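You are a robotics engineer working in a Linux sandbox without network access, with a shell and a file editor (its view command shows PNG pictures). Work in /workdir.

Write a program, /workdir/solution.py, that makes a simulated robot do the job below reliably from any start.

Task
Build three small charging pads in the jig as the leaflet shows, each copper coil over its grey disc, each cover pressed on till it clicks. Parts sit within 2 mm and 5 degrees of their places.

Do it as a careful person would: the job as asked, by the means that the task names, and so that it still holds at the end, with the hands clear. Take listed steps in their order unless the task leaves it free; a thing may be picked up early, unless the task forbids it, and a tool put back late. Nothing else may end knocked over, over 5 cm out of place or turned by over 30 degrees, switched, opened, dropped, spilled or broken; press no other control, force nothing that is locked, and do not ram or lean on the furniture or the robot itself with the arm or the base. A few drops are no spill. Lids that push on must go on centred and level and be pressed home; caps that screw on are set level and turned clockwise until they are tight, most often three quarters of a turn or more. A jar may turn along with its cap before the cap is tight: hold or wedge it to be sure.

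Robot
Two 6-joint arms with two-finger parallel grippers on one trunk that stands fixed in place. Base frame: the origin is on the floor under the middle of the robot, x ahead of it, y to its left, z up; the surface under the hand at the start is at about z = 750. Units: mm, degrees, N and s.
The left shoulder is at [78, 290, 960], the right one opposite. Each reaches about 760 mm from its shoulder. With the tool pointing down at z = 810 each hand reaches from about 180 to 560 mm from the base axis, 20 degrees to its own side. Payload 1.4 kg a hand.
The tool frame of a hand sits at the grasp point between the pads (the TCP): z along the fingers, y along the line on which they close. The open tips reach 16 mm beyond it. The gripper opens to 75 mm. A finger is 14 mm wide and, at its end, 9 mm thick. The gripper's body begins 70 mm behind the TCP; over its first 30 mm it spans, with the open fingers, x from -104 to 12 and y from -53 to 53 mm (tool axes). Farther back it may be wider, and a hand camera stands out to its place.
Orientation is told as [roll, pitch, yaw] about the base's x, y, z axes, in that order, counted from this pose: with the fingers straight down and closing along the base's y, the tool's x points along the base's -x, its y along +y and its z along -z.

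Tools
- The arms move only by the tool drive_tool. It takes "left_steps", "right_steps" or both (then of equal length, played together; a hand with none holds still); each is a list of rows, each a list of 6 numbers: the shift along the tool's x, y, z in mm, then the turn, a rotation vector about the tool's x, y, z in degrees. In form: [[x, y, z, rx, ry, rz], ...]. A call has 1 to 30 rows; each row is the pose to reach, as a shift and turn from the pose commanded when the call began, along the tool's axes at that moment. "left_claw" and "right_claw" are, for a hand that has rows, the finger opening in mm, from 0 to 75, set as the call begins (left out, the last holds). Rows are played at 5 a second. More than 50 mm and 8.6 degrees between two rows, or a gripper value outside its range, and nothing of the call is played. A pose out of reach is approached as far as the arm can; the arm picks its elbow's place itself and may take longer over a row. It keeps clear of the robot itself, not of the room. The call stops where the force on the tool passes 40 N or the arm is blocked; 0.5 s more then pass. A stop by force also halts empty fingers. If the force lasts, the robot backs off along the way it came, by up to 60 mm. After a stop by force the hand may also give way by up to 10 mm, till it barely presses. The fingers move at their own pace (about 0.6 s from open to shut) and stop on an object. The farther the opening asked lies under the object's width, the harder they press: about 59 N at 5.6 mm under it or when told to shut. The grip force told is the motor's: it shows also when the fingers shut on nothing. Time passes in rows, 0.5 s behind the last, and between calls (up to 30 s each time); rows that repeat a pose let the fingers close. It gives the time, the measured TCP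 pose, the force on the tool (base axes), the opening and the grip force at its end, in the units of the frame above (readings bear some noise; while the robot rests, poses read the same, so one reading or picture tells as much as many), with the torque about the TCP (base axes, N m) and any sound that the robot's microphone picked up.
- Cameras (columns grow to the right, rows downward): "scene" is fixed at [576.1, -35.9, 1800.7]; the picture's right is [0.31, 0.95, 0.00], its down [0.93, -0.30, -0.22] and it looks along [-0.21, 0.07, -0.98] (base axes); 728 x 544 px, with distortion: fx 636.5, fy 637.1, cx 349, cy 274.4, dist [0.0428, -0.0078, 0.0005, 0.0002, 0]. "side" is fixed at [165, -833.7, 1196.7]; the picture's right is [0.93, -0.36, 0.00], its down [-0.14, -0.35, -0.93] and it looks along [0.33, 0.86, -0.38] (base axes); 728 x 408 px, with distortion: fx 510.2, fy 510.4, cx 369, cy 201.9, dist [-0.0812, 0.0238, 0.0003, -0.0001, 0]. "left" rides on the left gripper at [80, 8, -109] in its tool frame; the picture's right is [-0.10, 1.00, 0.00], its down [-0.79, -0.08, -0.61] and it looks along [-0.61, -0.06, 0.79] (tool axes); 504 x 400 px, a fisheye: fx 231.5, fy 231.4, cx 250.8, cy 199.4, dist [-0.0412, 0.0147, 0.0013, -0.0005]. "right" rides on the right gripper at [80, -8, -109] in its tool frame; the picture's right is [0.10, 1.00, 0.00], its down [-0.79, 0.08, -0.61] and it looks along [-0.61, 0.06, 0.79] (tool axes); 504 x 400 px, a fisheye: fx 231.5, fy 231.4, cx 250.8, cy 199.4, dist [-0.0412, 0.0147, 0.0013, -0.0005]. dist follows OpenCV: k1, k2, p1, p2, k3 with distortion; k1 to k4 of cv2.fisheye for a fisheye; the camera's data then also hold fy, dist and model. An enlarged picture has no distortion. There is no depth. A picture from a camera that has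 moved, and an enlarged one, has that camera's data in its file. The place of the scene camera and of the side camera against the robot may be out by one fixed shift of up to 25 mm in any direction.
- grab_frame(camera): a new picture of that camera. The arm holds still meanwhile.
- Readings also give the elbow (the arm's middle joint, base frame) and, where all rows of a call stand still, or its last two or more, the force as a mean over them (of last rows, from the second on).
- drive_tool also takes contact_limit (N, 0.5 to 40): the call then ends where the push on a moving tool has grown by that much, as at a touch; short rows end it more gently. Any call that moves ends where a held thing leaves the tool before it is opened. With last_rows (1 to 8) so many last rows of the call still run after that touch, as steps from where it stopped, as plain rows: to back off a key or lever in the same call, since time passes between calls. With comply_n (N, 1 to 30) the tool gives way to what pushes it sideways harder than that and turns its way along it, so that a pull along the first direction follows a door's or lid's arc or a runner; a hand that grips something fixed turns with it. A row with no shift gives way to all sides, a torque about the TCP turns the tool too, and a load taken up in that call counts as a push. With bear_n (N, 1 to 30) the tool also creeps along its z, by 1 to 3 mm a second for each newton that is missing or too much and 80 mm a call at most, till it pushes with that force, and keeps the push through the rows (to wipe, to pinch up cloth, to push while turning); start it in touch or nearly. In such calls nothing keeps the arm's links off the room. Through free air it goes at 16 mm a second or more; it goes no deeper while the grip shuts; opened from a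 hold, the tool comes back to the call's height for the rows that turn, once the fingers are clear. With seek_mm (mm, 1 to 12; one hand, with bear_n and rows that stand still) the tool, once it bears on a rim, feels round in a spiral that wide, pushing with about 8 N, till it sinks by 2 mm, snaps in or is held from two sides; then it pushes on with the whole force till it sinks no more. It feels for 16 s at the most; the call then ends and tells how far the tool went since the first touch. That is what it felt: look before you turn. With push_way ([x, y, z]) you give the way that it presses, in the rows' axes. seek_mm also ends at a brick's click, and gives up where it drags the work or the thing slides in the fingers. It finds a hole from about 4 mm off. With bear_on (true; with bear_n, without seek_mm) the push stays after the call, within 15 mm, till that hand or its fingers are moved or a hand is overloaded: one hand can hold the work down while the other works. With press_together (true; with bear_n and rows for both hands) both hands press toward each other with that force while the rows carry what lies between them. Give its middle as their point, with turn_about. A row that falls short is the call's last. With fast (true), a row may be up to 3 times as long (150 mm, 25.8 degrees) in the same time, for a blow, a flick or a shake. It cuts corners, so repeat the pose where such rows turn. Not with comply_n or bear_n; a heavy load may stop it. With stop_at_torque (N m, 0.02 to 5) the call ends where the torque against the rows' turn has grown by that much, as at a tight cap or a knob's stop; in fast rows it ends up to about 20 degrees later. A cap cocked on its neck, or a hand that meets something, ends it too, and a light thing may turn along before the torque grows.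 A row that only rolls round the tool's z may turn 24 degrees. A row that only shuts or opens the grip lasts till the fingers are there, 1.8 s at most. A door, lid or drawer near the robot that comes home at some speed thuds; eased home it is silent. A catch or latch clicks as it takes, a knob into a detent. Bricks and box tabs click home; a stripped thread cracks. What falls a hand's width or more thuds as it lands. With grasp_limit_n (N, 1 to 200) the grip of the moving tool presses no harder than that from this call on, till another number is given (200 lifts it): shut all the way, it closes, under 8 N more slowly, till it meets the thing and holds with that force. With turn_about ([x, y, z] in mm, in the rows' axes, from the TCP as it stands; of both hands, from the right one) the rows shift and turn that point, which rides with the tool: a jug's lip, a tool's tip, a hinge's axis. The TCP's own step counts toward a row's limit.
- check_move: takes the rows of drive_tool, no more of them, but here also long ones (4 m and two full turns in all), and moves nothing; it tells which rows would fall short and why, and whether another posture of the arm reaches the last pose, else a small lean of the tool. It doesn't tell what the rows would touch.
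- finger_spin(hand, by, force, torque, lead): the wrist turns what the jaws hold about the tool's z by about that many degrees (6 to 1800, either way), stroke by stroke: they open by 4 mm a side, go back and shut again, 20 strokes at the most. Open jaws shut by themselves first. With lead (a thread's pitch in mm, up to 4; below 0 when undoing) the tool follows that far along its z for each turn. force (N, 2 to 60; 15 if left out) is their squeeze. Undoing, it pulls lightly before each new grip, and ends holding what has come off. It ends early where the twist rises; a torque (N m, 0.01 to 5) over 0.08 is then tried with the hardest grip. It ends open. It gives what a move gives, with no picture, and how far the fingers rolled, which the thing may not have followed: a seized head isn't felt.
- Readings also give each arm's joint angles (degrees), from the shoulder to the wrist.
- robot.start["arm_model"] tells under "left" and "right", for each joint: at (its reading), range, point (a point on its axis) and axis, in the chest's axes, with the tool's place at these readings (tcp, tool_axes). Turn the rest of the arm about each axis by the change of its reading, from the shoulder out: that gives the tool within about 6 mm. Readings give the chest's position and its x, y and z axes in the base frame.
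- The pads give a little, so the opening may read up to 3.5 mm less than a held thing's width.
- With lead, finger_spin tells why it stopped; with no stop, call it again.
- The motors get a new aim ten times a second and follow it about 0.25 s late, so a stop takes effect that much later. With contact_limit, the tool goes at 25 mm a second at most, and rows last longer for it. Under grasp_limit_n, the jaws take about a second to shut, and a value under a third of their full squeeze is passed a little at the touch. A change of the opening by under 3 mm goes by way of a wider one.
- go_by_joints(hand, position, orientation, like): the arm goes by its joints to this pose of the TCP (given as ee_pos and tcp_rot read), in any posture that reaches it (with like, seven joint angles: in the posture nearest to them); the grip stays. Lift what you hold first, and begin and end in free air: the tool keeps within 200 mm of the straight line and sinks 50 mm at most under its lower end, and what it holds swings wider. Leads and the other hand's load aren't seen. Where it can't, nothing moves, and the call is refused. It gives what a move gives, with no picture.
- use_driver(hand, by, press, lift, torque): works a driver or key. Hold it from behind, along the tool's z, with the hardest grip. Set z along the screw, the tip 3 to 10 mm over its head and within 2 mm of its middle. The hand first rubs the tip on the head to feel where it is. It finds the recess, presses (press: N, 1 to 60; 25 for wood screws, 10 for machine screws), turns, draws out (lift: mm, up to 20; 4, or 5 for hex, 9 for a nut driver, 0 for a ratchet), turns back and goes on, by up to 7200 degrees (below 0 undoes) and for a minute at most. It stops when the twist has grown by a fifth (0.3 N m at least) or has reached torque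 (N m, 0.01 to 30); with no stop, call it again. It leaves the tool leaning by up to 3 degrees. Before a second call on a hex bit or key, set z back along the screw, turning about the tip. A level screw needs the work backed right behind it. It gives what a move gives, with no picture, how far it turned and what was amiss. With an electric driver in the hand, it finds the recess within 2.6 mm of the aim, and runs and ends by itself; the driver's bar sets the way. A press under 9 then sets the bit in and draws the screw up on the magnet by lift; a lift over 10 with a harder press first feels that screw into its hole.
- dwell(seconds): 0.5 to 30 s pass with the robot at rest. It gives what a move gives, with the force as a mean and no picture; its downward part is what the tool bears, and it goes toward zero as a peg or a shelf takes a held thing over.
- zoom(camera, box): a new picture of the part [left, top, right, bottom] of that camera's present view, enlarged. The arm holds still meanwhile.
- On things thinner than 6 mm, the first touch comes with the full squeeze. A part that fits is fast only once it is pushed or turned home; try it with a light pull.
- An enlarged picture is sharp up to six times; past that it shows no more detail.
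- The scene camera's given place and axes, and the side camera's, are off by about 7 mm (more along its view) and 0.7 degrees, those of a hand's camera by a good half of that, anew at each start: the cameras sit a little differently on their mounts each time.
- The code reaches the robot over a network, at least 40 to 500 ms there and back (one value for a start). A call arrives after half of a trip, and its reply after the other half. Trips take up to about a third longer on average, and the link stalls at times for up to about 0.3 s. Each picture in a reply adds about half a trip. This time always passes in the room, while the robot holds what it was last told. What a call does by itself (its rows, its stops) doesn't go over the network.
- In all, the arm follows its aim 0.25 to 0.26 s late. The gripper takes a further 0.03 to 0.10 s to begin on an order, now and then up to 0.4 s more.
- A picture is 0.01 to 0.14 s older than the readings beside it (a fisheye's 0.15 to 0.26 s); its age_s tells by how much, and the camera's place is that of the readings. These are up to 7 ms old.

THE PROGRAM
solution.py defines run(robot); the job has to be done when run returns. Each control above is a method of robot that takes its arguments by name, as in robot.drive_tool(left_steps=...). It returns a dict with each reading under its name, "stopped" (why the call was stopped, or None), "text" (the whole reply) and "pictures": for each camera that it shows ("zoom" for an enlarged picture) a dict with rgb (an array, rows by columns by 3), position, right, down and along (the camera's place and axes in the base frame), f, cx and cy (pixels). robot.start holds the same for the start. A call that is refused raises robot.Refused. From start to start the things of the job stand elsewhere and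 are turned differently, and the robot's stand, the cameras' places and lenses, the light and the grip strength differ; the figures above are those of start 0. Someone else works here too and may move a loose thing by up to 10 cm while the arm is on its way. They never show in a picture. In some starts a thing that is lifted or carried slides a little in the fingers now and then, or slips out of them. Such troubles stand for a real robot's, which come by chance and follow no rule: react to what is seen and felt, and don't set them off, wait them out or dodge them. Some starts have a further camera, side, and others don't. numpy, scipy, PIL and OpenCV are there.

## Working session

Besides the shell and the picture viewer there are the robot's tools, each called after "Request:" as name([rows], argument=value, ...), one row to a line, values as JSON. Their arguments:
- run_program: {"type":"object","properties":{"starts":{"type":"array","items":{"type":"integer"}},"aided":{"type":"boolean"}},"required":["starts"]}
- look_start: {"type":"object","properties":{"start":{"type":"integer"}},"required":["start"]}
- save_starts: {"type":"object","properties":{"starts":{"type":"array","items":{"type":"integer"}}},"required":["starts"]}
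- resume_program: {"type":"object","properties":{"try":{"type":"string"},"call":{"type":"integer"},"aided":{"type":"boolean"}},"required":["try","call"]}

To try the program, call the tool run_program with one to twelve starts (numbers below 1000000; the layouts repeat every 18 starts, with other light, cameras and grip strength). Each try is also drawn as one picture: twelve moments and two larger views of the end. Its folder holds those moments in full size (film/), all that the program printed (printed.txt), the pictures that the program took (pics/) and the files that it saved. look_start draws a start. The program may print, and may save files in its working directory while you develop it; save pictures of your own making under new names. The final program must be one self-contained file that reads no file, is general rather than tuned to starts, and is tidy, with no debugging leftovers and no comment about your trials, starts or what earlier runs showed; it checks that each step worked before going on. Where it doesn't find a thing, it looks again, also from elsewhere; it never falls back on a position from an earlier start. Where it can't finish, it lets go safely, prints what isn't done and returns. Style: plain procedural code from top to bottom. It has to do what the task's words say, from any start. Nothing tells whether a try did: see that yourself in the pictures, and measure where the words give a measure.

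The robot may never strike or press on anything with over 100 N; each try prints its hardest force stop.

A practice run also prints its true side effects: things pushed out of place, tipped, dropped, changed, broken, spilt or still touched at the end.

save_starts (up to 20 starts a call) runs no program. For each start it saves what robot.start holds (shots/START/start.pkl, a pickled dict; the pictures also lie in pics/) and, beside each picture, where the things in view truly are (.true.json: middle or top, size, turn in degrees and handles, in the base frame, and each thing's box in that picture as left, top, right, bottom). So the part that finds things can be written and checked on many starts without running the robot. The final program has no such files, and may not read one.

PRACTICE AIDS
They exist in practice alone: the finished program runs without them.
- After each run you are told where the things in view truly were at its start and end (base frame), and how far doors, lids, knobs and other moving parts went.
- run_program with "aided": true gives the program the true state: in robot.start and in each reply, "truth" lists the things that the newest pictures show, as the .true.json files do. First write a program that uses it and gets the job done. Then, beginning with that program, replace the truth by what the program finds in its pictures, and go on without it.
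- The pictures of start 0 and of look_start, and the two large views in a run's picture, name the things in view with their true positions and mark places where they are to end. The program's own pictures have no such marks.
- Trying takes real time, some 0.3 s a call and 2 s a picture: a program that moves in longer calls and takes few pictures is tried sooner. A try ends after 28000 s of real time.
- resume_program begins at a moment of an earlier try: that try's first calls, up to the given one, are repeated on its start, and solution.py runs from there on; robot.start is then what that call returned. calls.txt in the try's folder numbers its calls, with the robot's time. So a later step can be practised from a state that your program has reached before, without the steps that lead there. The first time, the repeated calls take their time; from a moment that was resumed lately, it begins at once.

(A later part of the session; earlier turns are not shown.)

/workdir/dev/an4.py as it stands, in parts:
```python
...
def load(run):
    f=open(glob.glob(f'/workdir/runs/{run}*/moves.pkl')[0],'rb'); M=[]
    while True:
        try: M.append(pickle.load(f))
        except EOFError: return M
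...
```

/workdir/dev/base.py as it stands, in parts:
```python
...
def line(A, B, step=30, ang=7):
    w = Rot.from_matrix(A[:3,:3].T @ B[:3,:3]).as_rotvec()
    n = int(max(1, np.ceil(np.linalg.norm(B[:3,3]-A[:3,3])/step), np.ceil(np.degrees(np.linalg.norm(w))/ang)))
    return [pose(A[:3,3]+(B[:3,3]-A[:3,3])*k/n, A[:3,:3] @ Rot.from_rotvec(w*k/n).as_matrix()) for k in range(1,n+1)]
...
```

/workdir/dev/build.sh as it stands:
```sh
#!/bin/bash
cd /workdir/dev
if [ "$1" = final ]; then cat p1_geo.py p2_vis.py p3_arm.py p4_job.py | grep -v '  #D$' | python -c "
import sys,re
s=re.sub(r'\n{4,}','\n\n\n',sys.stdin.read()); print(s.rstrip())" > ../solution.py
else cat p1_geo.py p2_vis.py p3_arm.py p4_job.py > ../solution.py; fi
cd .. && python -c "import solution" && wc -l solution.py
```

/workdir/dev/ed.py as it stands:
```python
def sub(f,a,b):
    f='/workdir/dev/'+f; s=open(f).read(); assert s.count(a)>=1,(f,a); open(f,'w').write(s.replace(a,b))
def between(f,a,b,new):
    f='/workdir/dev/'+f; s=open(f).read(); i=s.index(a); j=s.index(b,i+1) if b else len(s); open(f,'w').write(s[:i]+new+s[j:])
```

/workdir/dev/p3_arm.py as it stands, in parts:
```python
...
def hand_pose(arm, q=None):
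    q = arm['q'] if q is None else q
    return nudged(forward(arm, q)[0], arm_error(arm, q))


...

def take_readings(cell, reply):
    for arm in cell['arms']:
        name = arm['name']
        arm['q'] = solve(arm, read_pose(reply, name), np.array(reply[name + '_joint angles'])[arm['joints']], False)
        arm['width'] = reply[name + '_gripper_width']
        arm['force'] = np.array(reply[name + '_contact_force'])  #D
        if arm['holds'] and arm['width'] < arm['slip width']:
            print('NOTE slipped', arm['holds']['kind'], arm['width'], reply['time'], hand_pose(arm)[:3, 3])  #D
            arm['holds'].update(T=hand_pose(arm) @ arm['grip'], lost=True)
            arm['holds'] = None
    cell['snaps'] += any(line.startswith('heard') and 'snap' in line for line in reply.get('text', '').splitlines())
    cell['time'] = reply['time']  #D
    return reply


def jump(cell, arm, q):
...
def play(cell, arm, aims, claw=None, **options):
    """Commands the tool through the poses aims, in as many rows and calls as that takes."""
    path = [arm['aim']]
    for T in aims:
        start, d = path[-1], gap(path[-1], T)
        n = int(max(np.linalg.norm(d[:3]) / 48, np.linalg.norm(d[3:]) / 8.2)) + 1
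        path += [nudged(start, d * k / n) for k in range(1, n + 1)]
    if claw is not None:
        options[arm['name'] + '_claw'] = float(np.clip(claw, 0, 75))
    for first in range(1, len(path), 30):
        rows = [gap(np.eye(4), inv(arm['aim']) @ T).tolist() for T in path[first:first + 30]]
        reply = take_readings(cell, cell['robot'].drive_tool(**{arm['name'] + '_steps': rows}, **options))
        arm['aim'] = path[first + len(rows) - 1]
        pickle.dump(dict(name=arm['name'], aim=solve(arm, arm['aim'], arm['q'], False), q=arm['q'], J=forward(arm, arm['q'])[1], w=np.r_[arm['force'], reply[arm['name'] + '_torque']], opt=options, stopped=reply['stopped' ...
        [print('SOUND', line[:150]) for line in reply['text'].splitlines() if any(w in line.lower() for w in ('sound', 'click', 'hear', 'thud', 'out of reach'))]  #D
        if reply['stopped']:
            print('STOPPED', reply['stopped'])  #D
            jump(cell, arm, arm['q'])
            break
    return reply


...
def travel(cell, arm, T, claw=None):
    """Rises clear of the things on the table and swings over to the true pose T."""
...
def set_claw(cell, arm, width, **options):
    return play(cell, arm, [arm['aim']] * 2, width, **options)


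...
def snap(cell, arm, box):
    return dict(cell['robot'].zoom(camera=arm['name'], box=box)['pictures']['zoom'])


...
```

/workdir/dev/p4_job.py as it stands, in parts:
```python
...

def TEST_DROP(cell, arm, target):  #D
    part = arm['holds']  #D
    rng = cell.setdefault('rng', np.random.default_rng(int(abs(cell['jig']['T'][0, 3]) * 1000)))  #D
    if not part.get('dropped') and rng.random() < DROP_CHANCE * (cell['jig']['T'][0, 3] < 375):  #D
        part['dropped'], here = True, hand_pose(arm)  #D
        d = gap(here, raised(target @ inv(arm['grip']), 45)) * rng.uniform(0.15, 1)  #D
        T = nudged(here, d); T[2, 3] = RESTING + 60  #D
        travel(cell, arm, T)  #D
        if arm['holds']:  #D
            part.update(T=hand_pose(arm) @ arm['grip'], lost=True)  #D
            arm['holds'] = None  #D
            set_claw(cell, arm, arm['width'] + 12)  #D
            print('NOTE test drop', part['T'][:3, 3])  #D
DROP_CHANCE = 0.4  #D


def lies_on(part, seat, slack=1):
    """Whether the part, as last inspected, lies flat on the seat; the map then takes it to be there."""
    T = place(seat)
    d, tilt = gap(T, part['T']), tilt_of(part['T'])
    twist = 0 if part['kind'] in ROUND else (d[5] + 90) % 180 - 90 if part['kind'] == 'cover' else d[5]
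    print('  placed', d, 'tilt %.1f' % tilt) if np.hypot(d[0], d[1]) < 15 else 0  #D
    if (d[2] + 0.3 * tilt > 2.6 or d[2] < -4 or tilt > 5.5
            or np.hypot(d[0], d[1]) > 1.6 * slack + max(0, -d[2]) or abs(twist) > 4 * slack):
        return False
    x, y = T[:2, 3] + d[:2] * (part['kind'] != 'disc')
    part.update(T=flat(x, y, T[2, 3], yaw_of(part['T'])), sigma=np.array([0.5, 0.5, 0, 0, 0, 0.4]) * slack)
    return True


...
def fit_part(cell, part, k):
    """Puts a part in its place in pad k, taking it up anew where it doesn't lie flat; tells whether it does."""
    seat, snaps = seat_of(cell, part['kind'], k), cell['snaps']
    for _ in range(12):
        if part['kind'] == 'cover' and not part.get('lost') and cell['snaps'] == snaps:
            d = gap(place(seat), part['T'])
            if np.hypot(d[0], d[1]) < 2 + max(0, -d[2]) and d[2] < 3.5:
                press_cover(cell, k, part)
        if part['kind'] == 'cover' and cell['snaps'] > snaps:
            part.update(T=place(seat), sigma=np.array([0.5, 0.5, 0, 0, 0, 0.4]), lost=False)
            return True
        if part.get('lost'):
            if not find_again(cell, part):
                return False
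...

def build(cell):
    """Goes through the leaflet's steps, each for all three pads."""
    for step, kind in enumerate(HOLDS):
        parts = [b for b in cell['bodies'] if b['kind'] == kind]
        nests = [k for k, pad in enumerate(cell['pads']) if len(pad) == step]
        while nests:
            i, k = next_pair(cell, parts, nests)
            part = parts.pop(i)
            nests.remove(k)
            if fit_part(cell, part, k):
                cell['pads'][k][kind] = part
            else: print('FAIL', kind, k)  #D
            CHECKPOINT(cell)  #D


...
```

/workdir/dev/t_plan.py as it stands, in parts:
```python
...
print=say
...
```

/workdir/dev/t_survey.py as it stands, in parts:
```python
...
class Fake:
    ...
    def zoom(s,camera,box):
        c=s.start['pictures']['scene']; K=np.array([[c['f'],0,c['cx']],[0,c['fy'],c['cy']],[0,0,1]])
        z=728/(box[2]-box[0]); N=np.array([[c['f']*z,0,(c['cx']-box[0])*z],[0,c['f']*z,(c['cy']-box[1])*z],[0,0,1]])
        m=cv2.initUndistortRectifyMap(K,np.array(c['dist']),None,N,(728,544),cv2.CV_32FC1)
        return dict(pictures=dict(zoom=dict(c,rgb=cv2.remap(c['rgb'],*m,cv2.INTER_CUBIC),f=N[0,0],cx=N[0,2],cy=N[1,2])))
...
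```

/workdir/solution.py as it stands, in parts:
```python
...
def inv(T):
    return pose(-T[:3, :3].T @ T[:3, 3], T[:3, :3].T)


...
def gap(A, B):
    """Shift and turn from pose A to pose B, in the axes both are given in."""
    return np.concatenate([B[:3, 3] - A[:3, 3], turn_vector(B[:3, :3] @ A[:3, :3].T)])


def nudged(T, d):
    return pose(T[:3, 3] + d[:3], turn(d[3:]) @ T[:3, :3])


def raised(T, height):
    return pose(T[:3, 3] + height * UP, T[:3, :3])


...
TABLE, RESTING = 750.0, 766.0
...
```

```bash
cd /workdir; cat dev/p2_vis.py; for d in runs/020_* runs/019_*; do echo $d $(ls $d | wc -l); done; df -h /workdir | tail -1; du -sh runs
```

```text
# ---------------------------------------------------------------- matching models to pictures
# A body is a dict with a model, its pose T and sigma, how far T may be off (0 where it is fixed).

def cam_pose(pic):
    R = np.array([pic['right'], pic['down'], pic['along']], float).T
    return pose(pic['position'], turn(turn_vector(R)))


def pixels(pic, Q):
    """Pixels of points given in the camera's frame."""
    z = np.maximum(Q[..., 2], 1.0)
    return np.stack([pic['cx'] + pic['f'] * Q[..., 0] / z, pic['cy'] + pic['f'] * Q[..., 1] / z], -1)


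def sample(img, U):
    U = np.asarray(U, np.float32)
    return cv2.remap(img, U[..., 0].copy(), U[..., 1].copy(), cv2.INTER_LINEAR, borderMode=cv2.BORDER_REPLICATE)


def without_windings(img):
    """The picture with its copper evened out, so that no winding passes for a coil's rim."""
    copper = np.float32(img[..., 0] - img[..., 1] > 0.2 * img[..., 0] + 4)
    copper = cv2.erode(cv2.dilate(copper, np.ones((5, 5))), np.ones((7, 7)))
    even = cv2.GaussianBlur(img * copper[..., None], (0, 0), 3) / (cv2.GaussianBlur(copper, (0, 0), 3)[..., None] + 1e-6)
    return np.where(copper[..., None], even, img)


def slopes(pic):
    if 'slopes' not in pic:
        img = cv2.GaussianBlur(np.sqrt(without_windings(pic['rgb'].astype(np.float32)) + 10) * 20, (0, 0), 0.8)
        pic['slopes'] = cv2.Scharr(img, -1, 1, 0) / 32, cv2.Scharr(img, -1, 0, 1) / 32
    return pic['slopes']


def hidden(body, eye, P):
    """Which points P lie behind the body's solids as seen from eye."""
    m, back = body['model'], inv(body['T'])
    P, eye = apply(back, P), apply(back, eye)
    V = eye - P
    V /= np.linalg.norm(V, axis=1, keepdims=True)
    to_ball = m['balls'][:, None, :3] - P
    along, radius = (to_ball * V).sum(2), m['balls'][:, 3:]
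    passes = (along > -radius) & ((to_ball ** 2).sum(2) - along ** 2 < radius ** 2)
    out = np.zeros(len(P), bool)
    for k in np.flatnonzero(passes.any(1)):
        near, planes = passes[k], m['solids'][k]['planes']
        rate = V[near] @ planes[:, :3].T
        t = (planes[:, 3] - 0.02 - P[near] @ planes[:, :3].T) / np.where(np.abs(rate) < 1e-9, 1e-9, rate)
        ends = np.array([np.where(rate <= -1e-9, t, 0.1).max(1).clip(0.1), np.where(rate > -1e-9, t, 1e9).min(1)])
        blocked = ends[0] < ends[1]
        for x, y, r in m['solids'][k]['holes']:
            blocked &= np.linalg.norm(P[near, :2] + ends[..., None] * V[near, :2] - (x, y), axis=2).max(0) > r
        out[near] |= blocked
    return out


def outline(pic, C, body, others):
    """The body's edge points that show from camera pose C: places, pixels, outward normals, weights, tones."""
    m = body['model']
    B = inv(C) @ body['T']
    V = inv(B)[:3, 3] - m['P']
    V /= np.linalg.norm(V, axis=1, keepdims=True)
    f1, f2 = (V * m['N1']).sum(1), (V * m['N2']).sum(1)
    crease = (m['N1'] * m['N2']).sum(1) < 0.8
    Q = apply(B, m['P'])
    U = pixels(pic, Q)
    keep = ((f1 * f2 < 0) | (crease & (f1 > 0.08) & (f2 > 0.08))) & (Q[:, 2] > 20) & (m['W'] > 0)
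    keep &= (U > 3).all(1) & (U < np.array(pic['rgb'].shape[1::-1]) - 4).all(1) & (Q[:, 2] < pic['f'] * 1.1)
    i = np.flatnonzero(keep)
    P = apply(body['T'], m['P'])
    for other in others:
        if len(i):
            i = i[~hidden(other, C[:3, 3], P[i])]
    T = pixels(pic, Q[i] + 0.1 * m['D'][i] @ B[:3, :3].T) - U[i]
    size = np.linalg.norm(T, axis=1) + 1e-9
    N = np.c_[-T[:, 1], T[:, 0]] / size[:, None]
    rim = (f1 * f2 < 0)[i, None]
    N1, N2 = m['N1'][i], m['N2'][i]
    drop = np.round(N1[:, 2:] - N2[:, 2:])
    out = np.where(rim, N1 + N2, (N2 - N1) * np.where(drop < 0, -1, 1))
    N[((pixels(pic, Q[i] + 0.1 * out @ B[:3, :3].T) - U[i]) * N).sum(1) < 0] *= -1
    return P[i], U[i], N, m['W'][i] * np.minimum(1, size * 10 / 3), np.where(rim, m['tone'][i], np.abs(drop))


def edge_peaks(pic, U, N, tone, reach, keep=4):
    """Offsets along the normals N of the strongest picture edges near U, and their strengths (0 to 1)."""
    s = np.arange(-reach, reach + 1, dtype=np.float32)
    T = np.c_[N[:, 1], -N[:, 0]]
    X = U[:, None] + s[None, :, None] * N[:, None]
    gx, gy = (sum(sample(g, X + k * T[:, None]) for k in (-1.5, 0, 1.5)) / 3 for g in slopes(pic))
    across = gx * N[:, None, :1] + gy * N[:, None, 1:]
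    g = np.sqrt((across ** 2).mean(2))
    wrong = (across * tone[:, None]).sum(2)[:, 1:-1] > 0
    skew = np.sqrt(((gx * T[:, None, :1] + gy * T[:, None, 1:]) ** 2).mean(2))
    a, b, c = g[:, :-2], g[:, 1:-1], g[:, 2:]
    clear = np.maximum(b - 1.5 * skew[:, 1:-1] - 0.5, 0)
    power = np.where((b > a) & (b >= c) & ~wrong, clear / (clear + 4), 0)
    at = s[1:-1] + 0.5 * (a - c) / np.minimum(a - 2 * b + c, -1e-6) * (power > 0)
    best = np.argsort(-power * np.exp(-0.3 * (s[1:-1] / reach) ** 2), 1)[:, :keep]
    return np.take_along_axis(at, best, 1), np.take_along_axis(power, best, 1)


def fit(pics, C, cam_sigma, bodies, widths, guess=None, hiders=()):
    """Moves the camera pose C and copies of the bodies till their edges lie on the picture's edges.

    A body marked held rides with the camera, and one may bring its own pics. Returns the camera pose and the
    copies, each with seen (how much edge is in view), match (0 to 1) and left (the sigma that remains).
    """
    start, bodies, C0 = bodies, [dict(b, seen=0.0, match=0.0, left=b['sigma']) for b in bodies], C
    sigma = np.concatenate([cam_sigma] + [b['sigma'] for b in bodies]).astype(float)
    free = np.flatnonzero(sigma > 0)
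    x, left = np.zeros(len(sigma)), np.zeros(len(sigma))
    if guess:
        bodies = [dict(b, T=other['T']) for b, other in zip(bodies, guess)]
        x[6:] = np.concatenate([gap(a['T'], b['T']) for a, b in zip(start, bodies)]) * (sigma[6:] > 0)
    for width in widths:
        rows = []
        for k, b, view in [(k, b, view) for k, b in enumerate(bodies) for view in b.get('pics', pics)]:
            P, U, N, weight, tone = outline(view, C, b, [*bodies, *hiders])
            if len(P):
                Q = apply(inv(C), P)
                G = np.c_[N, -(N * Q[:, :2]).sum(1) / Q[:, 2]] * (view['f'] / Q[:, 2:]) @ C[:3, :3].T
                J = np.zeros((len(P), len(sigma)))
                J[:, 6 + 6 * k:12 + 6 * k] = np.c_[G, np.radians(np.cross(P - b['T'][:3, 3], G))]
                if not b.get('held'):
                    J[:, :6] = -np.c_[G, np.radians(np.cross(P - C[:3, 3], G))]
                at, power = edge_peaks(view, U, N, tone, int(2.5 * width + 2))
                rows.append((J[:, free], at, power, weight, np.full(len(P), k)))
        if not rows:
            break
        J, at, power, weight, owner = (np.concatenate(r) for r in zip(*rows))
        d = np.zeros(len(free))
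        for w in np.geomspace(width, max(0.8, width / 2), 6):
            pull = power * np.exp(-0.5 * ((at - (J @ d)[:, None]) / w) ** 2)
            trust = weight * pull.sum(1) / (pull.sum(1) + 0.3) / (3 * w * w)
            aim = (pull * at).sum(1) / (pull.sum(1) + 1e-9)
            H = (J.T * trust) @ J + np.diag(sigma[free] ** -2.0)
            d = np.linalg.solve(H, J.T @ (trust * aim) - x[free] / sigma[free] ** 2)
        x[free] += d
        left[free] = np.sqrt(np.diag(np.linalg.inv(H)))
        C = nudged(C0, x[:6])
        hit = (power * np.exp(-0.5 * ((at - (J @ d)[:, None]) / 1.2) ** 2)).max(1)
        for k, b in enumerate(bodies):
            own = slice(6 + 6 * k, 12 + 6 * k)
            b['T'] = (C @ inv(C0) if b.get('held') else np.eye(4)) @ nudged(start[k]['T'], x[own])
            b['left'] = left[own].copy()
            b['seen'] = weight[owner == k].sum()
            b['match'] = (weight * hit)[owner == k].sum() / (b['seen'] + 1e-9)
    return C, bodies


def overall_match(bodies):
    bodies = [b for b in bodies if not b.get('held')]
    return sum(b['match'] * b['seen'] for b in bodies) / (sum(b['seen'] for b in bodies) + 10)


def edge_maps(pic, cell):
    """Edge strength on a grid of cell pixels: 16 directions in which the picture darkens, then 8 of either sign."""
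    if ('maps', cell) not in pic:
        gx, gy = (g @ np.float32([0.7, 0.15, 0.15]) for g in slopes(pic))
        size = np.hypot(gx, gy) + 1e-6
        g = np.maximum(size - 1, 0)
        g /= g + 5
        maps = []
        for a in np.arange(16) * np.pi / 8:
            along = np.maximum(-(gx * np.float32(np.cos(a)) + gy * np.float32(np.sin(a))) / size, 0)
            maps.append(cv2.dilate(g * along ** 12, np.ones((cell + 1, cell + 1), np.uint8)))
        maps += [np.maximum(maps[k], maps[k + 8]) for k in range(8)]
        maps = np.array([cv2.GaussianBlur(m, (0, 0), 0.5 * cell)[::cell, ::cell] for m in maps])
        pic['maps', cell] = maps - maps.mean((1, 2), keepdims=True)
    return pic['maps', cell]


def probes(pic, C, bodies, others, count):
    """An even choice of the edge points that show, and the edge map that belongs to each."""
    P, _, N, W, tone = (np.concatenate(r) for r in zip(*(outline(pic, C, b, others) for b in bodies)))
    if len(P) == 0:
        return P, np.zeros(0, int)
    pick = np.unique(np.searchsorted(np.cumsum(W), np.linspace(0, W.sum() * 0.999, count)))
    bins = np.round(np.arctan2(N[:, 1], N[:, 0]) * 8 / np.pi).astype(int)
    return P[pick], np.where(tone[:, 0] == 0, 16 + bins % 8, (bins + 8 * (tone[:, 0] < 0)) % 16)[pick]


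def best_shifts(pic, cell, U, bins, reach):
    """Shifts in pixels, up to reach, at which the points U fall on edges, as (score, shift)."""
    maps = edge_maps(pic, cell)
    ru, rv = np.ceil(np.array(reach) / cell).astype(int)
    score = np.zeros((2 * rv + 1, 2 * ru + 1), np.float32)
    for k, (u, v) in zip(bins, np.round(U / cell).astype(int) - (ru, rv)):
        patch = maps[k, max(v, 0):max(v + 2 * rv + 1, 0), max(u, 0):max(u + 2 * ru + 1, 0)]
        score[max(-v, 0):, max(-u, 0):][:patch.shape[0], :patch.shape[1]] += patch
    top = (score == cv2.dilate(score, np.ones((3, 3), np.uint8))) & (score > max(0.55 * score.max(), 0))
    return [(score[v, u] / len(U), np.array([u - ru, v - rv]) * cell) for v, u in zip(*np.nonzero(top))]


def distinct(found, apart, count):
    """The best few of (score, place, value) whose places differ."""
    kept = []
    for item in sorted(found, key=lambda f: -f[0]):
        if len(kept) < count and all(np.abs(item[1] - other[1]).sum() > apart for other in kept):
            kept.append(item)
    return [value for _, _, value in kept]


def likely_cameras(pic, C, bodies, degrees, count=3):
    """Camera poses within about so many degrees of C from which the bodies' edges fall on the picture's."""
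    P, bins = probes(pic, C, [b for b in bodies if not b.get('held')], bodies, 350)
    if len(P) < 10:
        return []
    mid = P[np.argsort(np.linalg.norm(P - C[:3, 3], axis=1))[:len(P) * 2 // 3]].mean(0)
    ray = mid - C[:3, 3]
    reach = np.radians(degrees) * pic['f'] * 1.2
    steps = np.linspace(-1, 1, 3 if degrees < 9 else 5) * degrees
    found = []
    for roll, closer in itertools.product(0.5 * steps, 0.008 * steps):
        K = nudged(C, np.r_[closer * ray, roll * ray / np.linalg.norm(ray)])
        for score, shift in best_shifts(pic, 4, pixels(pic, apply(inv(K), P)), bins, (reach, reach)):
            found.append((score, shift, (K, shift)))
    out = []
    for K, shift in distinct(found, 5, count):
        q = apply(inv(K), mid)
        way = K[:3, :2] @ shift * q[2] / pic['f']
        swing = np.cross(mid + way - K[:3, 3], mid - K[:3, 3]) / (q @ q)
        out.append(nudged(K, np.r_[-0.5 * way, 0.5 * np.degrees(swing)]))
    return out


def refit(pics, C, body, hiders, starts=(), reach=0, allowed=None, count=5, level=UP):
    """Fits of one body, best first: from where it is taken to be and from places around the poses starts.

    These places lie up to reach away, across the direction level. Poses seen edge-on or not allowed are left out.
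    """
    def sound(T):
        ray = C[:3, 3] - T[:3, 3]
        return ray @ T[:3, 2] > 0.22 * np.linalg.norm(ray) and (not allowed or allowed(T))

    pic, found = pics[0], []
    for T in starts:
        moved, q = dict(body, T=T), apply(inv(C), T[:3, 3])
        P, bins = probes(pic, C, [moved], hiders + [moved], 150)
        if len(P) > 20:
            for score, shift in best_shifts(pic, 2, pixels(pic, apply(inv(C), P)), bins, [reach * pic['f'] / q[2]] * 2):
                ray = C[:3, :3] @ (q + np.r_[shift * q[2] / pic['f'], 0])
                place = pose(C[:3, 3] + ray * ((T[:3, 3] - C[:3, 3]) @ level) / (ray @ level), T[:3, :3])
                if sound(place):
                    found.append((score, np.r_[place[:3, 3], 12 * T[:3, :2].ravel()], place))
    fits = [fit(pics, C, np.zeros(6), [dict(body, T=T)], (6, 4, 2.5, 1.5, 1, 1), hiders=hiders)[1][0]
            for T in [body['T']] + distinct(found, 3, count)]
    for b in fits:
        b['score'] = b['match'] * b['seen'] / (b['seen'] + 10) + 0.03 * (b is fits[0])
    return sorted((b for b in fits if sound(b['T'])), key=lambda b: -b['score'])


# ---------------------------------------------------------------- the view from above

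AREA_X, AREA_Y, SCALE = (190, 750), (-540, 540), 1.5
TRAY_SIGMA, PART_SIGMA, STRAY_SIGMA = (2, 2, 0, 0, 0, 0.4), (2, 2, 0, 0, 0, 1.0), (3, 3, 3, 6, 6, 4.0)


def overhead(robot):
    """One straight-down picture of the work area, put together from enlarged views of the scene camera."""
    scene = robot.start['pictures']['scene']
    eye, size = np.array(scene['position'], float), np.array(scene['rgb'].shape[1::-1])
    top = dict(position=eye, right=(0, 1, 0), down=(1, 0, 0), along=(0, 0, -1), f=SCALE * (eye[2] - RESTING),
               cx=SCALE * (eye[1] - AREA_Y[0]), cy=SCALE * (eye[0] - AREA_X[0]))
    x, y = np.meshgrid(np.arange(*AREA_X, 1 / SCALE), np.arange(*AREA_Y, 1 / SCALE), indexing='ij')
    P = np.stack([x, y, np.full_like(x, RESTING)], -1)
    total, weight = np.zeros(P.shape, np.float32), np.full(x.shape + (1,), 1e-6, np.float32)
    for strip in np.array_split(P[::20, ::20], 2, 0):
        for patch in np.array_split(strip, 3, 1):
            U = pixels(scene, apply(inv(cam_pose(scene)), patch.reshape(-1, 3)))
            half = np.minimum((np.ptp(U, axis=0) + 24) / size, 1).max() * size / 2
            mid = np.clip((U.min(0) + U.max(0)) / 2, half, size - half)
            pic = robot.zoom(camera='scene', box=np.r_[mid - half, mid + half].tolist())['pictures']['zoom']
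            U = pixels(pic, apply(inv(cam_pose(pic)), P))
            inside = np.minimum(U, np.array(pic['rgb'].shape[1::-1]) - 1 - U).min(2, keepdims=True).clip(0) ** 3
            total += sample(pic['rgb'], U) * inside
            weight += inside
    return dict(top, rgb=(total / weight).astype(np.uint8))


def likely_poses(top, C, stock, yaws, count, z=RESTING):
    """Where on the table a group of (kind, pose in the group) may lie, best first."""
    x, found = np.mean(AREA_X), []
    for y, yaw in itertools.product((-300, 0, 300), yaws):
        bodies = [dict(model=MODELS[kind], T=flat(x, y, z, yaw) @ T) for kind, T in stock]
        P, bins = probes(top, C, bodies, bodies, 60 + 60 * min(len(stock), 4))
        reach = np.array([170, np.ptp(AREA_X) / 2]) * SCALE
        for score, shift in best_shifts(top, 3, pixels(top, apply(inv(C), P)), bins, reach):
            way = C[:3, :2] @ shift * (C[2, 3] - z) / top['f']
            found.append((score, way + (x, y, 0), flat(*(way + (x, y, z)), yaw)))
    return distinct(found, 12, count)


def find_fixture(top, C, kind, stock, known):
    """The best fit of a fixture and its parts, away from the known bodies: the camera's pose and the new bodies."""
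    group = [(kind, np.eye(4))] + stock
    yaws = np.arange(-20, 21, 2) if 'rack' in kind else np.arange(-9, 10, 1.5)
    fits = []
    places = [T for T in likely_poses(top, C, group, yaws, 8) if all(np.linalg.norm((b['T'] - T)[:2, 3]) > 60 for b in known)]
    for T in places[:3]:
        bodies = [dict(kind=k, model=MODELS[k], T=T @ slot, sigma=np.zeros(6)) for k, slot in group]
        K, bodies = fit([top], C, (10, 10, 2 if known else 20, 0, 0, 2), bodies, (6, 4, 3, 2, 1))
        level = raised(C, K[2, 3] - C[2, 3])
        fits.append((level, [dict(b, T=level @ inv(K) @ b['T']) for b in bodies]))
    return max(fits, key=lambda f: overall_match(f[1]), default=(C, []))


def colours(top, C, part):
    """The colours that the picture shows within the part's outline."""
    P = part['model']['P'][::3] * (0.72, 0.72, 1)
    return np.log(sample(top['rgb'], pixels(top, apply(inv(C) @ part['T'], P))[None])[0] + 25.0)


def from_above(top, C, part, allowed):
    """Places at any turn, within some way of where the part last was, that show its shape and colour, best first."""
    yaws, tilts = ([0], [25, 42]) if part['kind'] in ROUND else (range(0, 360, 8), [])
    starts = [S for yaw in yaws for S in tilted(flat(*part['T'][:2, 3], TABLE + 12, yaw), tilts)]

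    def likeness(T):
        return np.exp(-(np.median(np.abs(colours(top, C, dict(part, T=T)) - part['colours']), axis=0).max() / 0.6) ** 2)

    fits = refit([top], C, dict(part, sigma=np.array(STRAY_SIGMA)), [], starts, 150, lambda T: allowed(T) and likeness(T) > 0.3, 16)
    found = [(b['score'] * likeness(b['T']), b['T'][:2, 3], b['T']) for b in fits]
    print('  above', [('%.2f %.2f' % (b['score'], likeness(b['T'])), b['T'][:2, 3].round().tolist(), round(tilt_of(b['T']))) for b in distinct([(f[0], f[1], b) for f, b in zip(found, fits)], 20, 4)])  #D
    return distinct([f for f in found if f[0] > 0.2], 20, 3)


def survey(robot):
    """The fixtures and parts as bodies, and the scene camera's pose; no bodies where a fixture is not found."""
    top = overhead(robot)
    C, bodies = cam_pose(top), []
    pickle.dump({k: v for k, v in top.items() if isinstance(k, str)}, open('top.pkl', 'wb'))  #D
    for kind, stock in STOCK:
        C, group = find_fixture(top, C, kind, stock, bodies)
        print('survey', kind, '%.2f' % overall_match(group), group[0]['T'][:3, 3], '%.1f' % yaw_of(group[0]['T']), C[:3, 3], np.array([b['match'] for b in group]))  #D
        if overall_match(group) < 0.25:
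            return [], C
        group[0]['slots'] = stock
        group[0]['T'] = raised(group[0]['T'], 2 * (kind == 'jig'))
        group[0]['sigma'] = np.zeros(6) if kind == 'jig' else np.array(TRAY_SIGMA)
        for part in group[1:]:
            part.update(sigma=np.array(PART_SIGMA), tray=group[0], stocked=True, colours=colours(top, C, part))
        bodies += group
    return bodies, C


def follow_tray(top, C, tray, bodies):
    """Moves a tray and the parts still on it in the map, if the picture shows it somewhere else."""
    group = [tray] + [b for b in bodies if b.get('tray') is tray and b['stocked']]
    stock = [(b['kind'], inv(tray['T']) @ b['T']) for b in group[1:]]
    found = find_fixture(top, C, tray['kind'], stock, [b for b in bodies if 'slots' in b and b is not tray])[1]
    if overall_match(found) > 0.35:
        d = gap(tray['T'], found[0]['T'])
        print('  tray', tray['kind'], '%.2f' % overall_match(found), d)  #D
        if 5 < np.hypot(d[0], d[1]) + 2 * abs(d[5]) < 200:
            for old, new in zip(group, found):
                old['T'] = flat(*new['T'][:2, 3], old['T'][2, 3], yaw_of(new['T']))
                old['sigma'] = np.array(TRAY_SIGMA if old is tray else PART_SIGMA)


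runs/020_start0 0
runs/020_start13 0
runs/020_start16 0
runs/020_start2 0
runs/020_start3 0
runs/020_start9 0
runs/019_start1 229
runs/019_start13 198
runs/019_start14 195
runs/019_start3 119
runs/019_start6 337
runs/019_start7 259
/dev/vda        252G  3.1G   79G   4% /
1.6G	runs
```

```bash
cd /workdir; ls shots | head -30; ls shots/0 shots/0/pics 2>/dev/null; python - <<'E'
import json,glob
f=sorted(glob.glob('/workdir/shots/0/**/*scene*.true.json',recursive=True))[0]
d=json.load(open(f)); print(type(d)); 
it=d if isinstance(d,list) else d.get('things',d)
for t in (it if isinstance(it,list) else it.items()): print(str(t)[:230])
E
ls runs/019_start3 | grep -v look | head; cat dev/t_plan.py | head -50; cat dev/show.py
```

```text
0
1
10
11
12
13
14
15
16
17
2
3
4
5
6
7
8
9
shots/0:
pics
start.pkl

shots/0/pics:
000_left.json
000_left.png
000_left.true.json
000_right.json
000_right.png
000_right.true.json
000_scene.json
000_scene.png
000_scene.true.json
000_side.json
000_side.png
000_side.true.json
<class 'dict'>
{'name': 'bottom shell', 'centre': [365.0, 333.0, 771.0], 'size': [56.0, 90.0, 10.0], 'yaw': -4.0, 'tilt': 0, 'foot_top_z': [766.0, 776.0], 'box': [476, 198, 531, 238]}
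{'name': 'ferrite disc', 'centre': [526.0, 177.0, 767.0], 'size': [45.0, 45.0, 2.0], 'yaw': -90.0, 'tilt': 0, 'foot_top_z': [766.0, 768.0], 'box': [436, 323, 463, 351]}
{'name': 'copper coil', 'centre': [528.0, -51.0, 767.0], 'size': [40.0, 40.0, 2.0], 'yaw': -90.0, 'tilt': 0, 'foot_top_z': [766.0, 768.0], 'box': [305, 370, 330, 396]}
{'name': 'circuit board', 'centre': [450.0, 86.0, 768.0], 'size': [44.0, 17.0, 5.0], 'yaw': -90.0, 'tilt': 0, 'foot_top_z': [766.0, 771.0], 'box': [368, 302, 396, 320]}
{'name': 'bottom shell', 'centre': [465.0, 326.0, 771.0], 'size': [56.0, 90.0, 10.0], 'yaw': -4.0, 'tilt': 0, 'foot_top_z': [766.0, 776.0], 'box': [493, 253, 550, 294]}
{'name': 'ferrite disc', 'centre': [527.0, 101.0, 767.0], 'size': [45.0, 45.0, 2.0], 'yaw': -90.0, 'tilt': 0, 'foot_top_z': [766.0, 768.0], 'box': [392, 339, 419, 366]}
{'name': 'copper coil', 'centre': [529.0, -127.0, 767.0], 'size': [40.0, 40.0, 2.0], 'yaw': -90.0, 'tilt': 0, 'foot_top_z': [766.0, 768.0], 'box': [260, 386, 285, 412]}
{'name': 'circuit board', 'centre': [451.0, -14.0, 768.0], 'size': [44.0, 17.0, 5.0], 'yaw': -90.0, 'tilt': 0, 'foot_top_z': [766.0, 771.0], 'box': [310, 321, 338, 340]}
{'name': 'bottom shell', 'centre': [565.0, 320.0, 771.0], 'size': [56.0, 90.0, 10.0], 'yaw': -4.0, 'tilt': 0, 'foot_top_z': [766.0, 776.0], 'box': [512, 310, 569, 352]}
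{'name': 'ferrite disc', 'centre': [527.0, 25.0, 767.0], 'size': [45.0, 45.0, 2.0], 'yaw': -90.0, 'tilt': 0, 'foot_top_z': [766.0, 768.0], 'box': [348, 354, 375, 382]}
{'name': 'copper coil', 'centre': [529.0, -203.0, 767.0], 'size': [40.0, 40.0, 2.0], 'yaw': -90.0, 'tilt': 0, 'foot_top_z': [766.0, 768.0], 'box': [214, 402, 239, 428]}
{'name': 'circuit board', 'centre': [452.0, -114.0, 768.0], 'size': [44.0, 17.0, 5.0], 'yaw': -90.0, 'tilt': 0, 'foot_top_z': [766.0, 771.0], 'box': [252, 341, 281, 359]}
{'name': 'top cover', 'centre': [364.0, -322.0, 771.0], 'size': [56.0, 78.0, 10.0], 'yaw': -4.0, 'tilt': 0, 'foot_top_z': [766.0, 776.0], 'box': [100, 318, 155, 362]}
{'name': 'top cover', 'centre': [463.0, -329.0, 771.0], 'size': [56.0, 78.0, 10.0], 'yaw': -4.0, 'tilt': 0, 'foot_top_z': [766.0, 776.0], 'box': [111, 378, 166, 423]}
{'name': 'top cover', 'centre': [563.0, -336.0, 771.0], 'size': [56.0, 78.0, 10.0], 'yaw': -4.0, 'tilt': 0, 'foot_top_z': [766.0, 776.0], 'box': [122, 440, 178, 488]}
{'name': 'peg board', 'centre': [498.0, -14.0, 761.0], 'size': [450.0, 130.0, 22.0], 'yaw': -90.0, 'tilt': 0, 'foot_top_z': [750.0, 772.0], 'box': [191, 279, 476, 444]}
calls.txt
cp_303.pkl
cp_558.pkl
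cp_69.pkl
film.png
follows.pkl
log.txt
moves.pkl
printed.txt
solution.py
import sys,json,glob
sys.path.insert(0,'..')
from solution import *
print=say
def world(k):
    S=pickle.load(open(f'../shots/{k}/start.pkl','rb')); tr={}
    for f in glob.glob(f'../shots/{k}/pics/*.true.json'):
        J=json.load(open(f)); J=J if isinstance(J,list) else J.get('things',J)
        for t in J: tr[(t['name'],tuple(t['centre']))]=t
    bodies=[]
    for (n,c),t in sorted(tr.items()):
        kind={'bottom shell':'shell','circuit board':'board','copper coil':'coil','ferrite disc':'disc','top cover':'cover'}.get(n)
        if kind:
            T=flat(c[0],c[1],766,t['turn']+90 if 'turn' in t else [v for kk,v in t.items() if 'turn' in kk or 'yaw' in kk][0]+90)
            if kind=='shell': T=T@flat(6,0,0)
            bodies.append(dict(kind=kind,T=T,model=MODELS[kind]))
    P=[b['T'] for b in bodies if b['kind']=='board']; jig=dict(kind='jig',T=flat(*np.mean([T[:3,3] for T in P],0)-[108,0,0],0))
    for b in bodies: b['sigma']=np.array(PART_SIGMA)
    pb=dict(kind='peg board',model=MODELS['peg board'],slots=STOCK[0][1],T=flat(*np.mean([T[:3,3] for T in P],0)+[47.4,0,0],0)); jig.update(model=MODELS['jig'],slots=[])
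    cell=dict({'peg board':pb},arms=[make_arm(S,n) for n in('left','right')],bodies=bodies+[pb,jig],jig=jig,pads=[dict(shell=dict(T=jig['T']@flat(0,y,0))) for y in NESTS])
    return cell
if __name__=='__main__':
  for k in map(int,sys.argv[1:]):
    cell=world(k); t=time.time(); s=''
    for kind in ('shell','disc','coil','board','cover'):
        parts=[b for b in cell['bodies'] if b['kind']==kind]
        s+=' | '+kind+' '+' '.join(','.join((w['arm']['name'][0]+str(w['pitch'])+'p'*(w['hold']['cost']>0)) if w else '-' for w in [plan(cell,p,seat_of(cell,kind,n)) for n in range(3)]) for p in parts)
    print(k,s,'%.1f'%(time.time()-t))
import sys,pickle,glob,cv2,numpy as np
from PIL import Image
# show.py run cols scale n... ; suffix r = raw (no overlay), c = centre crop
run=sorted(glob.glob(f"/workdir/runs/{sys.argv[1]}*"),key=len)[0]; cols=int(sys.argv[2]); s=float(sys.argv[3]); ims=[]
for a in sys.argv[4:]:
    L=pickle.load(open(f"{run}/look{int(a.rstrip('rcz')):03d}.pkl",'rb')); L.update(L['views'][-1 if 'z' in a else 0]); z=s*(2 if 'c' in a else 1)
    im=cv2.resize(cv2.imdecode(L['jpg'],1),None,fx=z,fy=z,interpolation=cv2.INTER_CUBIC if z>1 else cv2.INTER_AREA)
    if 'r' not in a:
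        for U,held in L['marks']:
            for u in (U+0.5)*z-0.5: cv2.circle(im,(int(round(u[0]*16)),int(round(u[1]*16))),10,(255,255,0) if held else (255,0,0),-1,cv2.LINE_AA,4)
    if 'c' in a: h=im.shape[0]; im=im[int(h*.30):int(h*.30)+h//2,h//4:h//4+h//2].copy()
    cv2.putText(im,a+' '+L['text'],(4,16),0,0.5,(255,255,0),1,cv2.LINE_AA); ims.append(im)
w=max(i.shape[1] for i in ims);h=max(i.shape[0] for i in ims)
W=np.zeros((h*((len(ims)+cols-1)//cols),w*cols,3),np.uint8)
for k,i in enumerate(ims): W[h*(k//cols):h*(k//cols)+i.shape[0],w*(k%cols):w*(k%cols)+i.shape[1]]=i
Image.fromarray(W).save('/workdir/a.png')
```

```bash
cd /workdir; python - <<'E'
import json,glob,numpy as np
for k in range(18):
    tr={}
    for f in glob.glob(f'shots/{k}/pics/*scene.true.json'):
        d=json.load(open(f))
        for t in d['things']: tr.setdefault(t['name'],[]).append(t['centre'][:2]+[t['yaw']])
    b=np.array(tr['circuit board']); 
    print(k,'jig',(b.mean(0)[:2]-[108,0]).round(), 'yaw',b[:,2].mean().round(),'shells',[list(map(int,x)) for x in tr.get('bottom shell',[])][::2],'covers',[list(map(int,x)) for x in tr.get('top cover',[])][::2])
print(d.keys(), tr.keys())
E
head -30 runs/019_start3/calls.txt | cut -c1-200; cat runs/019_start3/printed.txt | head
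```

```text
0 jig [343. -14.] yaw -90.0 shells [[365, 333, -4], [565, 320, -4]] covers [[364, -322, -4], [563, -336, -4]]
1 jig [401.   5.] yaw -90.0 shells [[389, 327, -6], [588, 307, -6]] covers [[411, -331, 8], [609, -302, 8]]
2 jig [393.   3.] yaw -90.0 shells [[405, 317, 3], [605, 327, 3]] covers [[399, -314, 3], [598, -303, 3]]
3 jig [405.  25.] yaw -89.0 shells [[383, 365, 5], [582, 382, 5]] covers [[461, -283, 3], [660, -274, 3]]
4 jig [310.   1.] yaw -89.0 shells [[299, 305, -3], [499, 295, -3]] covers [[264, -307, -1], [464, -309, -1]]
5 jig [355. -45.] yaw -90.0 shells [[356, 268, -1], [556, 263, -1]] covers [[404, -374, 1], [604, -370, 1]]
6 jig [355. -48.] yaw -91.0 shells [[373, 256, 1], [573, 259, 1]] covers [[328, -371, 4], [527, -357, 4]]
7 jig [406. -15.] yaw -89.0 shells [[422, 323, 0], [622, 324, 0]] covers [[370, -310, 0], [570, -308, 0]]
8 jig [407.  29.] yaw -91.0 shells [[366, 376, -5], [565, 357, -5]] covers [[371, -277, 0], [571, -277, 0]]
9 jig [348. -61.] yaw -89.0 shells [[360, 282, 2], [560, 289, 2]] covers [[310, -370, 0], [510, -371, 0]]
10 jig [353.   2.] yaw -91.0 shells [[403, 329, -10], [600, 296, -10]] covers [[340, -322, 3], [540, -313, 3]]
11 jig [361.  99.] yaw -90.0 shells [[353, 393, 3], [552, 403, 3]] covers [[325, -199, -8], [523, -228, -8]]
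12 jig [349.  54.] yaw -90.0 shells [[338, 373, 3], [538, 383, 3]] covers [[334, -278, 8], [532, -250, 8]]
13 jig [405. -60.] yaw -90.0 shells [[440, 278, -10], [637, 241, -10]] covers [[386, -384, 1], [586, -381, 1]]
14 jig [345.  37.] yaw -89.0 shells [[343, 361, -7], [542, 337, -7]] covers [[428, -263, 0], [628, -264, 0]]
15 jig [346. -69.] yaw -90.0 shells [[336, 231, 4], [536, 244, 4]] covers [[315, -373, -4], [515, -385, -4]]
16 jig [409. -68.] yaw -90.0 shells [[417, 228, 1], [617, 230, 1]] covers [[373, -380, 1], [573, -376, 1]]
17 jig [355. -60.] yaw -90.0 shells [[380, 241, 5], [579, 259, 5]] covers [[368, -376, 0], [568, -377, 0]]
dict_keys(['time_s', 'things']) dict_keys(['bottom shell', 'ferrite disc', 'copper coil', 'circuit board', 'top cover', 'post cap'])
1 1.4 s go_by_joints
2 3.1 s go_by_joints
3 3.7 s zoom
4 4.8 s zoom
5 5.4 s zoom
6 6.0 s zoom
7 6.8 s zoom
8 7.3 s zoom
9 21.3 s drive_tool
10 22.7 s drive_tool
11 22.9 s zoom
12 25.0 s drive_tool
13 25.3 s zoom
14 26.0 s zoom
15 34.3 s drive_tool
16 34.5 s zoom
17 38.0 s drive_tool
18 38.3 s zoom
19 38.6 s zoom
20 42.9 s drive_tool
21 43.1 s zoom
22 43.5 s zoom
23 46.3 s drive_tool
24 46.5 s zoom
25 46.9 s zoom
26 49.6 s drive_tool
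27 49.8 s zoom
28 50.2 s zoom
29 52.9 s drive_tool
30 56.0 s drive_tool
[[], [], []] 0
```

```bash
cd /workdir/dev; cp p4_job.py p4_020.txt; cp p3_arm.py p3_020.txt; python - <<'E'
from ed import *
sub('p3_arm.py',"""def take_readings(cell, reply):
""","""def listen(cell, reply):
    \"\"\"Counts the clicks that a reply tells of.\"\"\"
    cell['snaps'] += any('heard' in line and 'snap' in line for line in reply.get('text', '').splitlines())
    [print('SOUND', line[:150]) for line in reply.get('text', '').splitlines() if any(w in line.lower() for w in ('sound', 'click', 'hear', 'thud', 'snap'))]  #D
    return reply


def take_readings(cell, reply):
""")
sub('p3_arm.py',"""    cell['snaps'] += any(line.startswith('heard') and 'snap' in line for line in reply.get('text', '').splitlines())
    cell['time'] = reply['time']  #D
    return reply
""","""    cell['time'] = reply['time']  #D
    if reply['time'] > cell.get('cap', 1e9): cell['cap'] = 1e9; raise cell['robot'].Refused('time cap')  #D
    return listen(cell, reply)
""")
sub('p3_arm.py',"""        [print('SOUND', line[:150]) for line in reply['text'].splitlines() if any(w in line.lower() for w in ('sound', 'click', 'hear', 'thud', 'out of reach'))]  #D
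""","""        [print('REACH', line[:150]) for line in reply['text'].splitlines() if 'out of reach' in line.lower()]  #D
""")
sub('p3_arm.py',"""    return dict(cell['robot'].zoom(camera=arm['name'], box=box)['pictures']['zoom'])
""","""    reply = listen(cell, cell['robot'].zoom(camera=arm['name'], box=box))
    TRUTH(cell, reply)  #D
    return dict(reply['pictures']['zoom'])


def TRUTH(cell, reply):  #D
    things = reply.get('truth') or []  #D
    things = things.get('things', []) if isinstance(things, dict) else things  #D
    if not cell.get('told'): cell['told'] = True; print('truth form', list(reply), str(reply.get('truth'))[:600])  #D
    try:  #D
        known = cell.setdefault('true', set())  #D
        for t in things:  #D
            key = (t['name'], *t['centre'], t.get('tilt', 0))  #D
            if key not in known and cell.get('n', 0) > 3: print('      true', t['name'], [round(v) for v in t['centre']], 'yaw', t['yaw'], 'tilt', t.get('tilt'))  #D
            known.add(key)  #D
    except Exception as e: print('truth error', e)  #D
""")
between('p4_job.py',"def TEST_DROP","def lies_on","""def TEST_DROP(cell, arm, target):  #D
    part = arm['holds']  #D
    rng = cell.setdefault('rng', np.random.default_rng(int(abs(cell['jig']['T'][0, 3]) * 1000)))  #D
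    kinds = [k for xy, k in DROPS.items() if np.linalg.norm(cell['jig']['T'][:2, 3] - xy - cell['shift']) < 4]  #D
    if not part.get('dropped') and kinds and part['kind'] in kinds[0]:  #D
        part['dropped'], here = True, hand_pose(arm)  #D
        d = gap(here, raised(target @ inv(arm['grip']), 45)) * rng.uniform(0.15, 1)  #D
        T = nudged(here, d); T[2, 3] = RESTING + 60  #D
        travel(cell, arm, T)  #D
        if arm['holds']:  #D
            part.update(T=hand_pose(arm) @ arm['grip'], lost=True)  #D
            arm['holds'] = None  #D
            set_claw(cell, arm, arm['width'] + 12)  #D
            print('NOTE test drop', part['T'][:3, 3])  #D
DROPS = {(343, -14): 'board', (348, -61): 'cover', (310, 1): 'cover', (349, 54): 'board'}  #D


""")
sub('p4_job.py',"""    try:
        build(cell)
""","""    cell['cap'] = 2500  #D
    true = [t['centre'][:2] for t in (lambda t: t['things'] if isinstance(t, dict) else t)(robot.start.get('truth') or []) if t['name'] == 'circuit board']  #D
    cell['shift'] = cell['jig']['T'][:2, 3] - (np.unique(true, axis=0).mean(0) - (108, 0)) if true else 1e3  #D
    print('shift', cell['shift'])  #D
    try:
        build(cell)
""")
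E
grep -n "Refused" ../shots/*/start.pkl 2>/dev/null | head -1; ./build.sh; python - <<'E'
import pickle
S=pickle.load(open('/workdir/shots/0/start.pkl','rb')); print(list(S))
E
grep -n "truth" -r /workdir/dev/*.py /workdir/dev/*.txt /workdir/runs/00*/solution.py | grep -v "p3_arm\|p4_job" | head
```

```text
1576 solution.py
['stopped', 'text', 'time', 'left_ee_pos', 'left_tcp_rot', 'left_contact_force', 'left_torque', 'left_gripper_width', 'left_gripper_force', 'left_joint angles', 'left_elbow', 'right_ee_pos', 'right_tcp_rot', 'right_contact_force', 'right_torque', 'right_gripper_width', 'right_gripper_force', 'right_joint angles', 'right_elbow', 'chest position', 'chest axes', 'pictures', 'arm_model']
/workdir/runs/003_start0/solution.py:52:    print(r['text'], list(r), list(r['pictures']), r.get('truth'))
/workdir/runs/003_start0/solution.py:56:    print(r.get('truth'))
/workdir/runs/005_start0/solution.py:64:    for t in robot.start['truth']: tr.setdefault(t['name'],[]).append(t['centre'])
/workdir/runs/005_start4/solution.py:64:    for t in robot.start['truth']: tr.setdefault(t['name'],[]).append(t['centre'])
/workdir/runs/005_start6/solution.py:64:    for t in robot.start['truth']: tr.setdefault(t['name'],[]).append(t['centre'])
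/workdir/runs/006_start0/solution.py:87:    for t in robot.start['truth']: tr.setdefault(t['name'],[]).append(t['centre'])
```

```bash
cd /workdir/dev; python - <<'E'
from ed import *
sub('p3_arm.py',"""    if reply['time'] > cell.get('cap', 1e9): cell['cap'] = 1e9; raise cell['robot'].Refused('time cap')  #D
""","")
sub('p4_job.py',"""    for _ in range(12):
        if part['kind'] == 'cover' and not part""","""    for _ in range(12):
        if cell['time'] > cell['cap']: return False  #D
        if part['kind'] == 'cover' and not part""")
E
./build.sh; grep -n "zoom\|truth" ../runs/003_start0/printed.txt | cut -c1-300 | tail -5; sed -n 48,58p ../runs/003_start0/solution.py
```

```text
1576 solution.py
20:chest axes: [[1.0, 0.0, 0.0], [0.0, 1.0, 0.0], [0.0, 0.0, 1.0]] ['stopped', 'text', 'time', 'left_ee_pos', 'left_tcp_rot', 'left_contact_force', 'left_torque', 'left_gripper_width', 'left_gripper_force', 'left_joint angles', 'left_elbow', 'right_ee_pos', 'right_tcp_rot', 'right_contact_force', 'r
31:dict_keys(['stopped', 'text', 'right hand would fall short', 'truth', 'pictures'])
    side = robot.start['pictures']['side']
    r = jump(robot,'left',[300,400,950],[0,0,0])
    r = jump(robot,'right',[330,-200,850],[0,0,0])
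    r = go(robot,'right',[330,-200,830],[0,0,0])
    print(r['text'], list(r), list(r['pictures']), r.get('truth'))
    snap(robot,'side',boxat(side,[330,-200,890],200),'s1')
    snap(robot,'side',boxat(side,[340,-200,840],120),'s2')
    r=snap(robot,'right',None,'h0')
    print(r.get('truth'))
    r=snap(robot,'right',[0,0,504,400],'h1'); print({k:(v if k!='rgb' else v.shape) for k,v in r['pictures']['zoom'].items()})
    r=snap(robot,'right',[126,100,378,300],'h2'); print({k:(v if k!='rgb' else v.shape) for k,v in r['pictures']['zoom'].items()})
```

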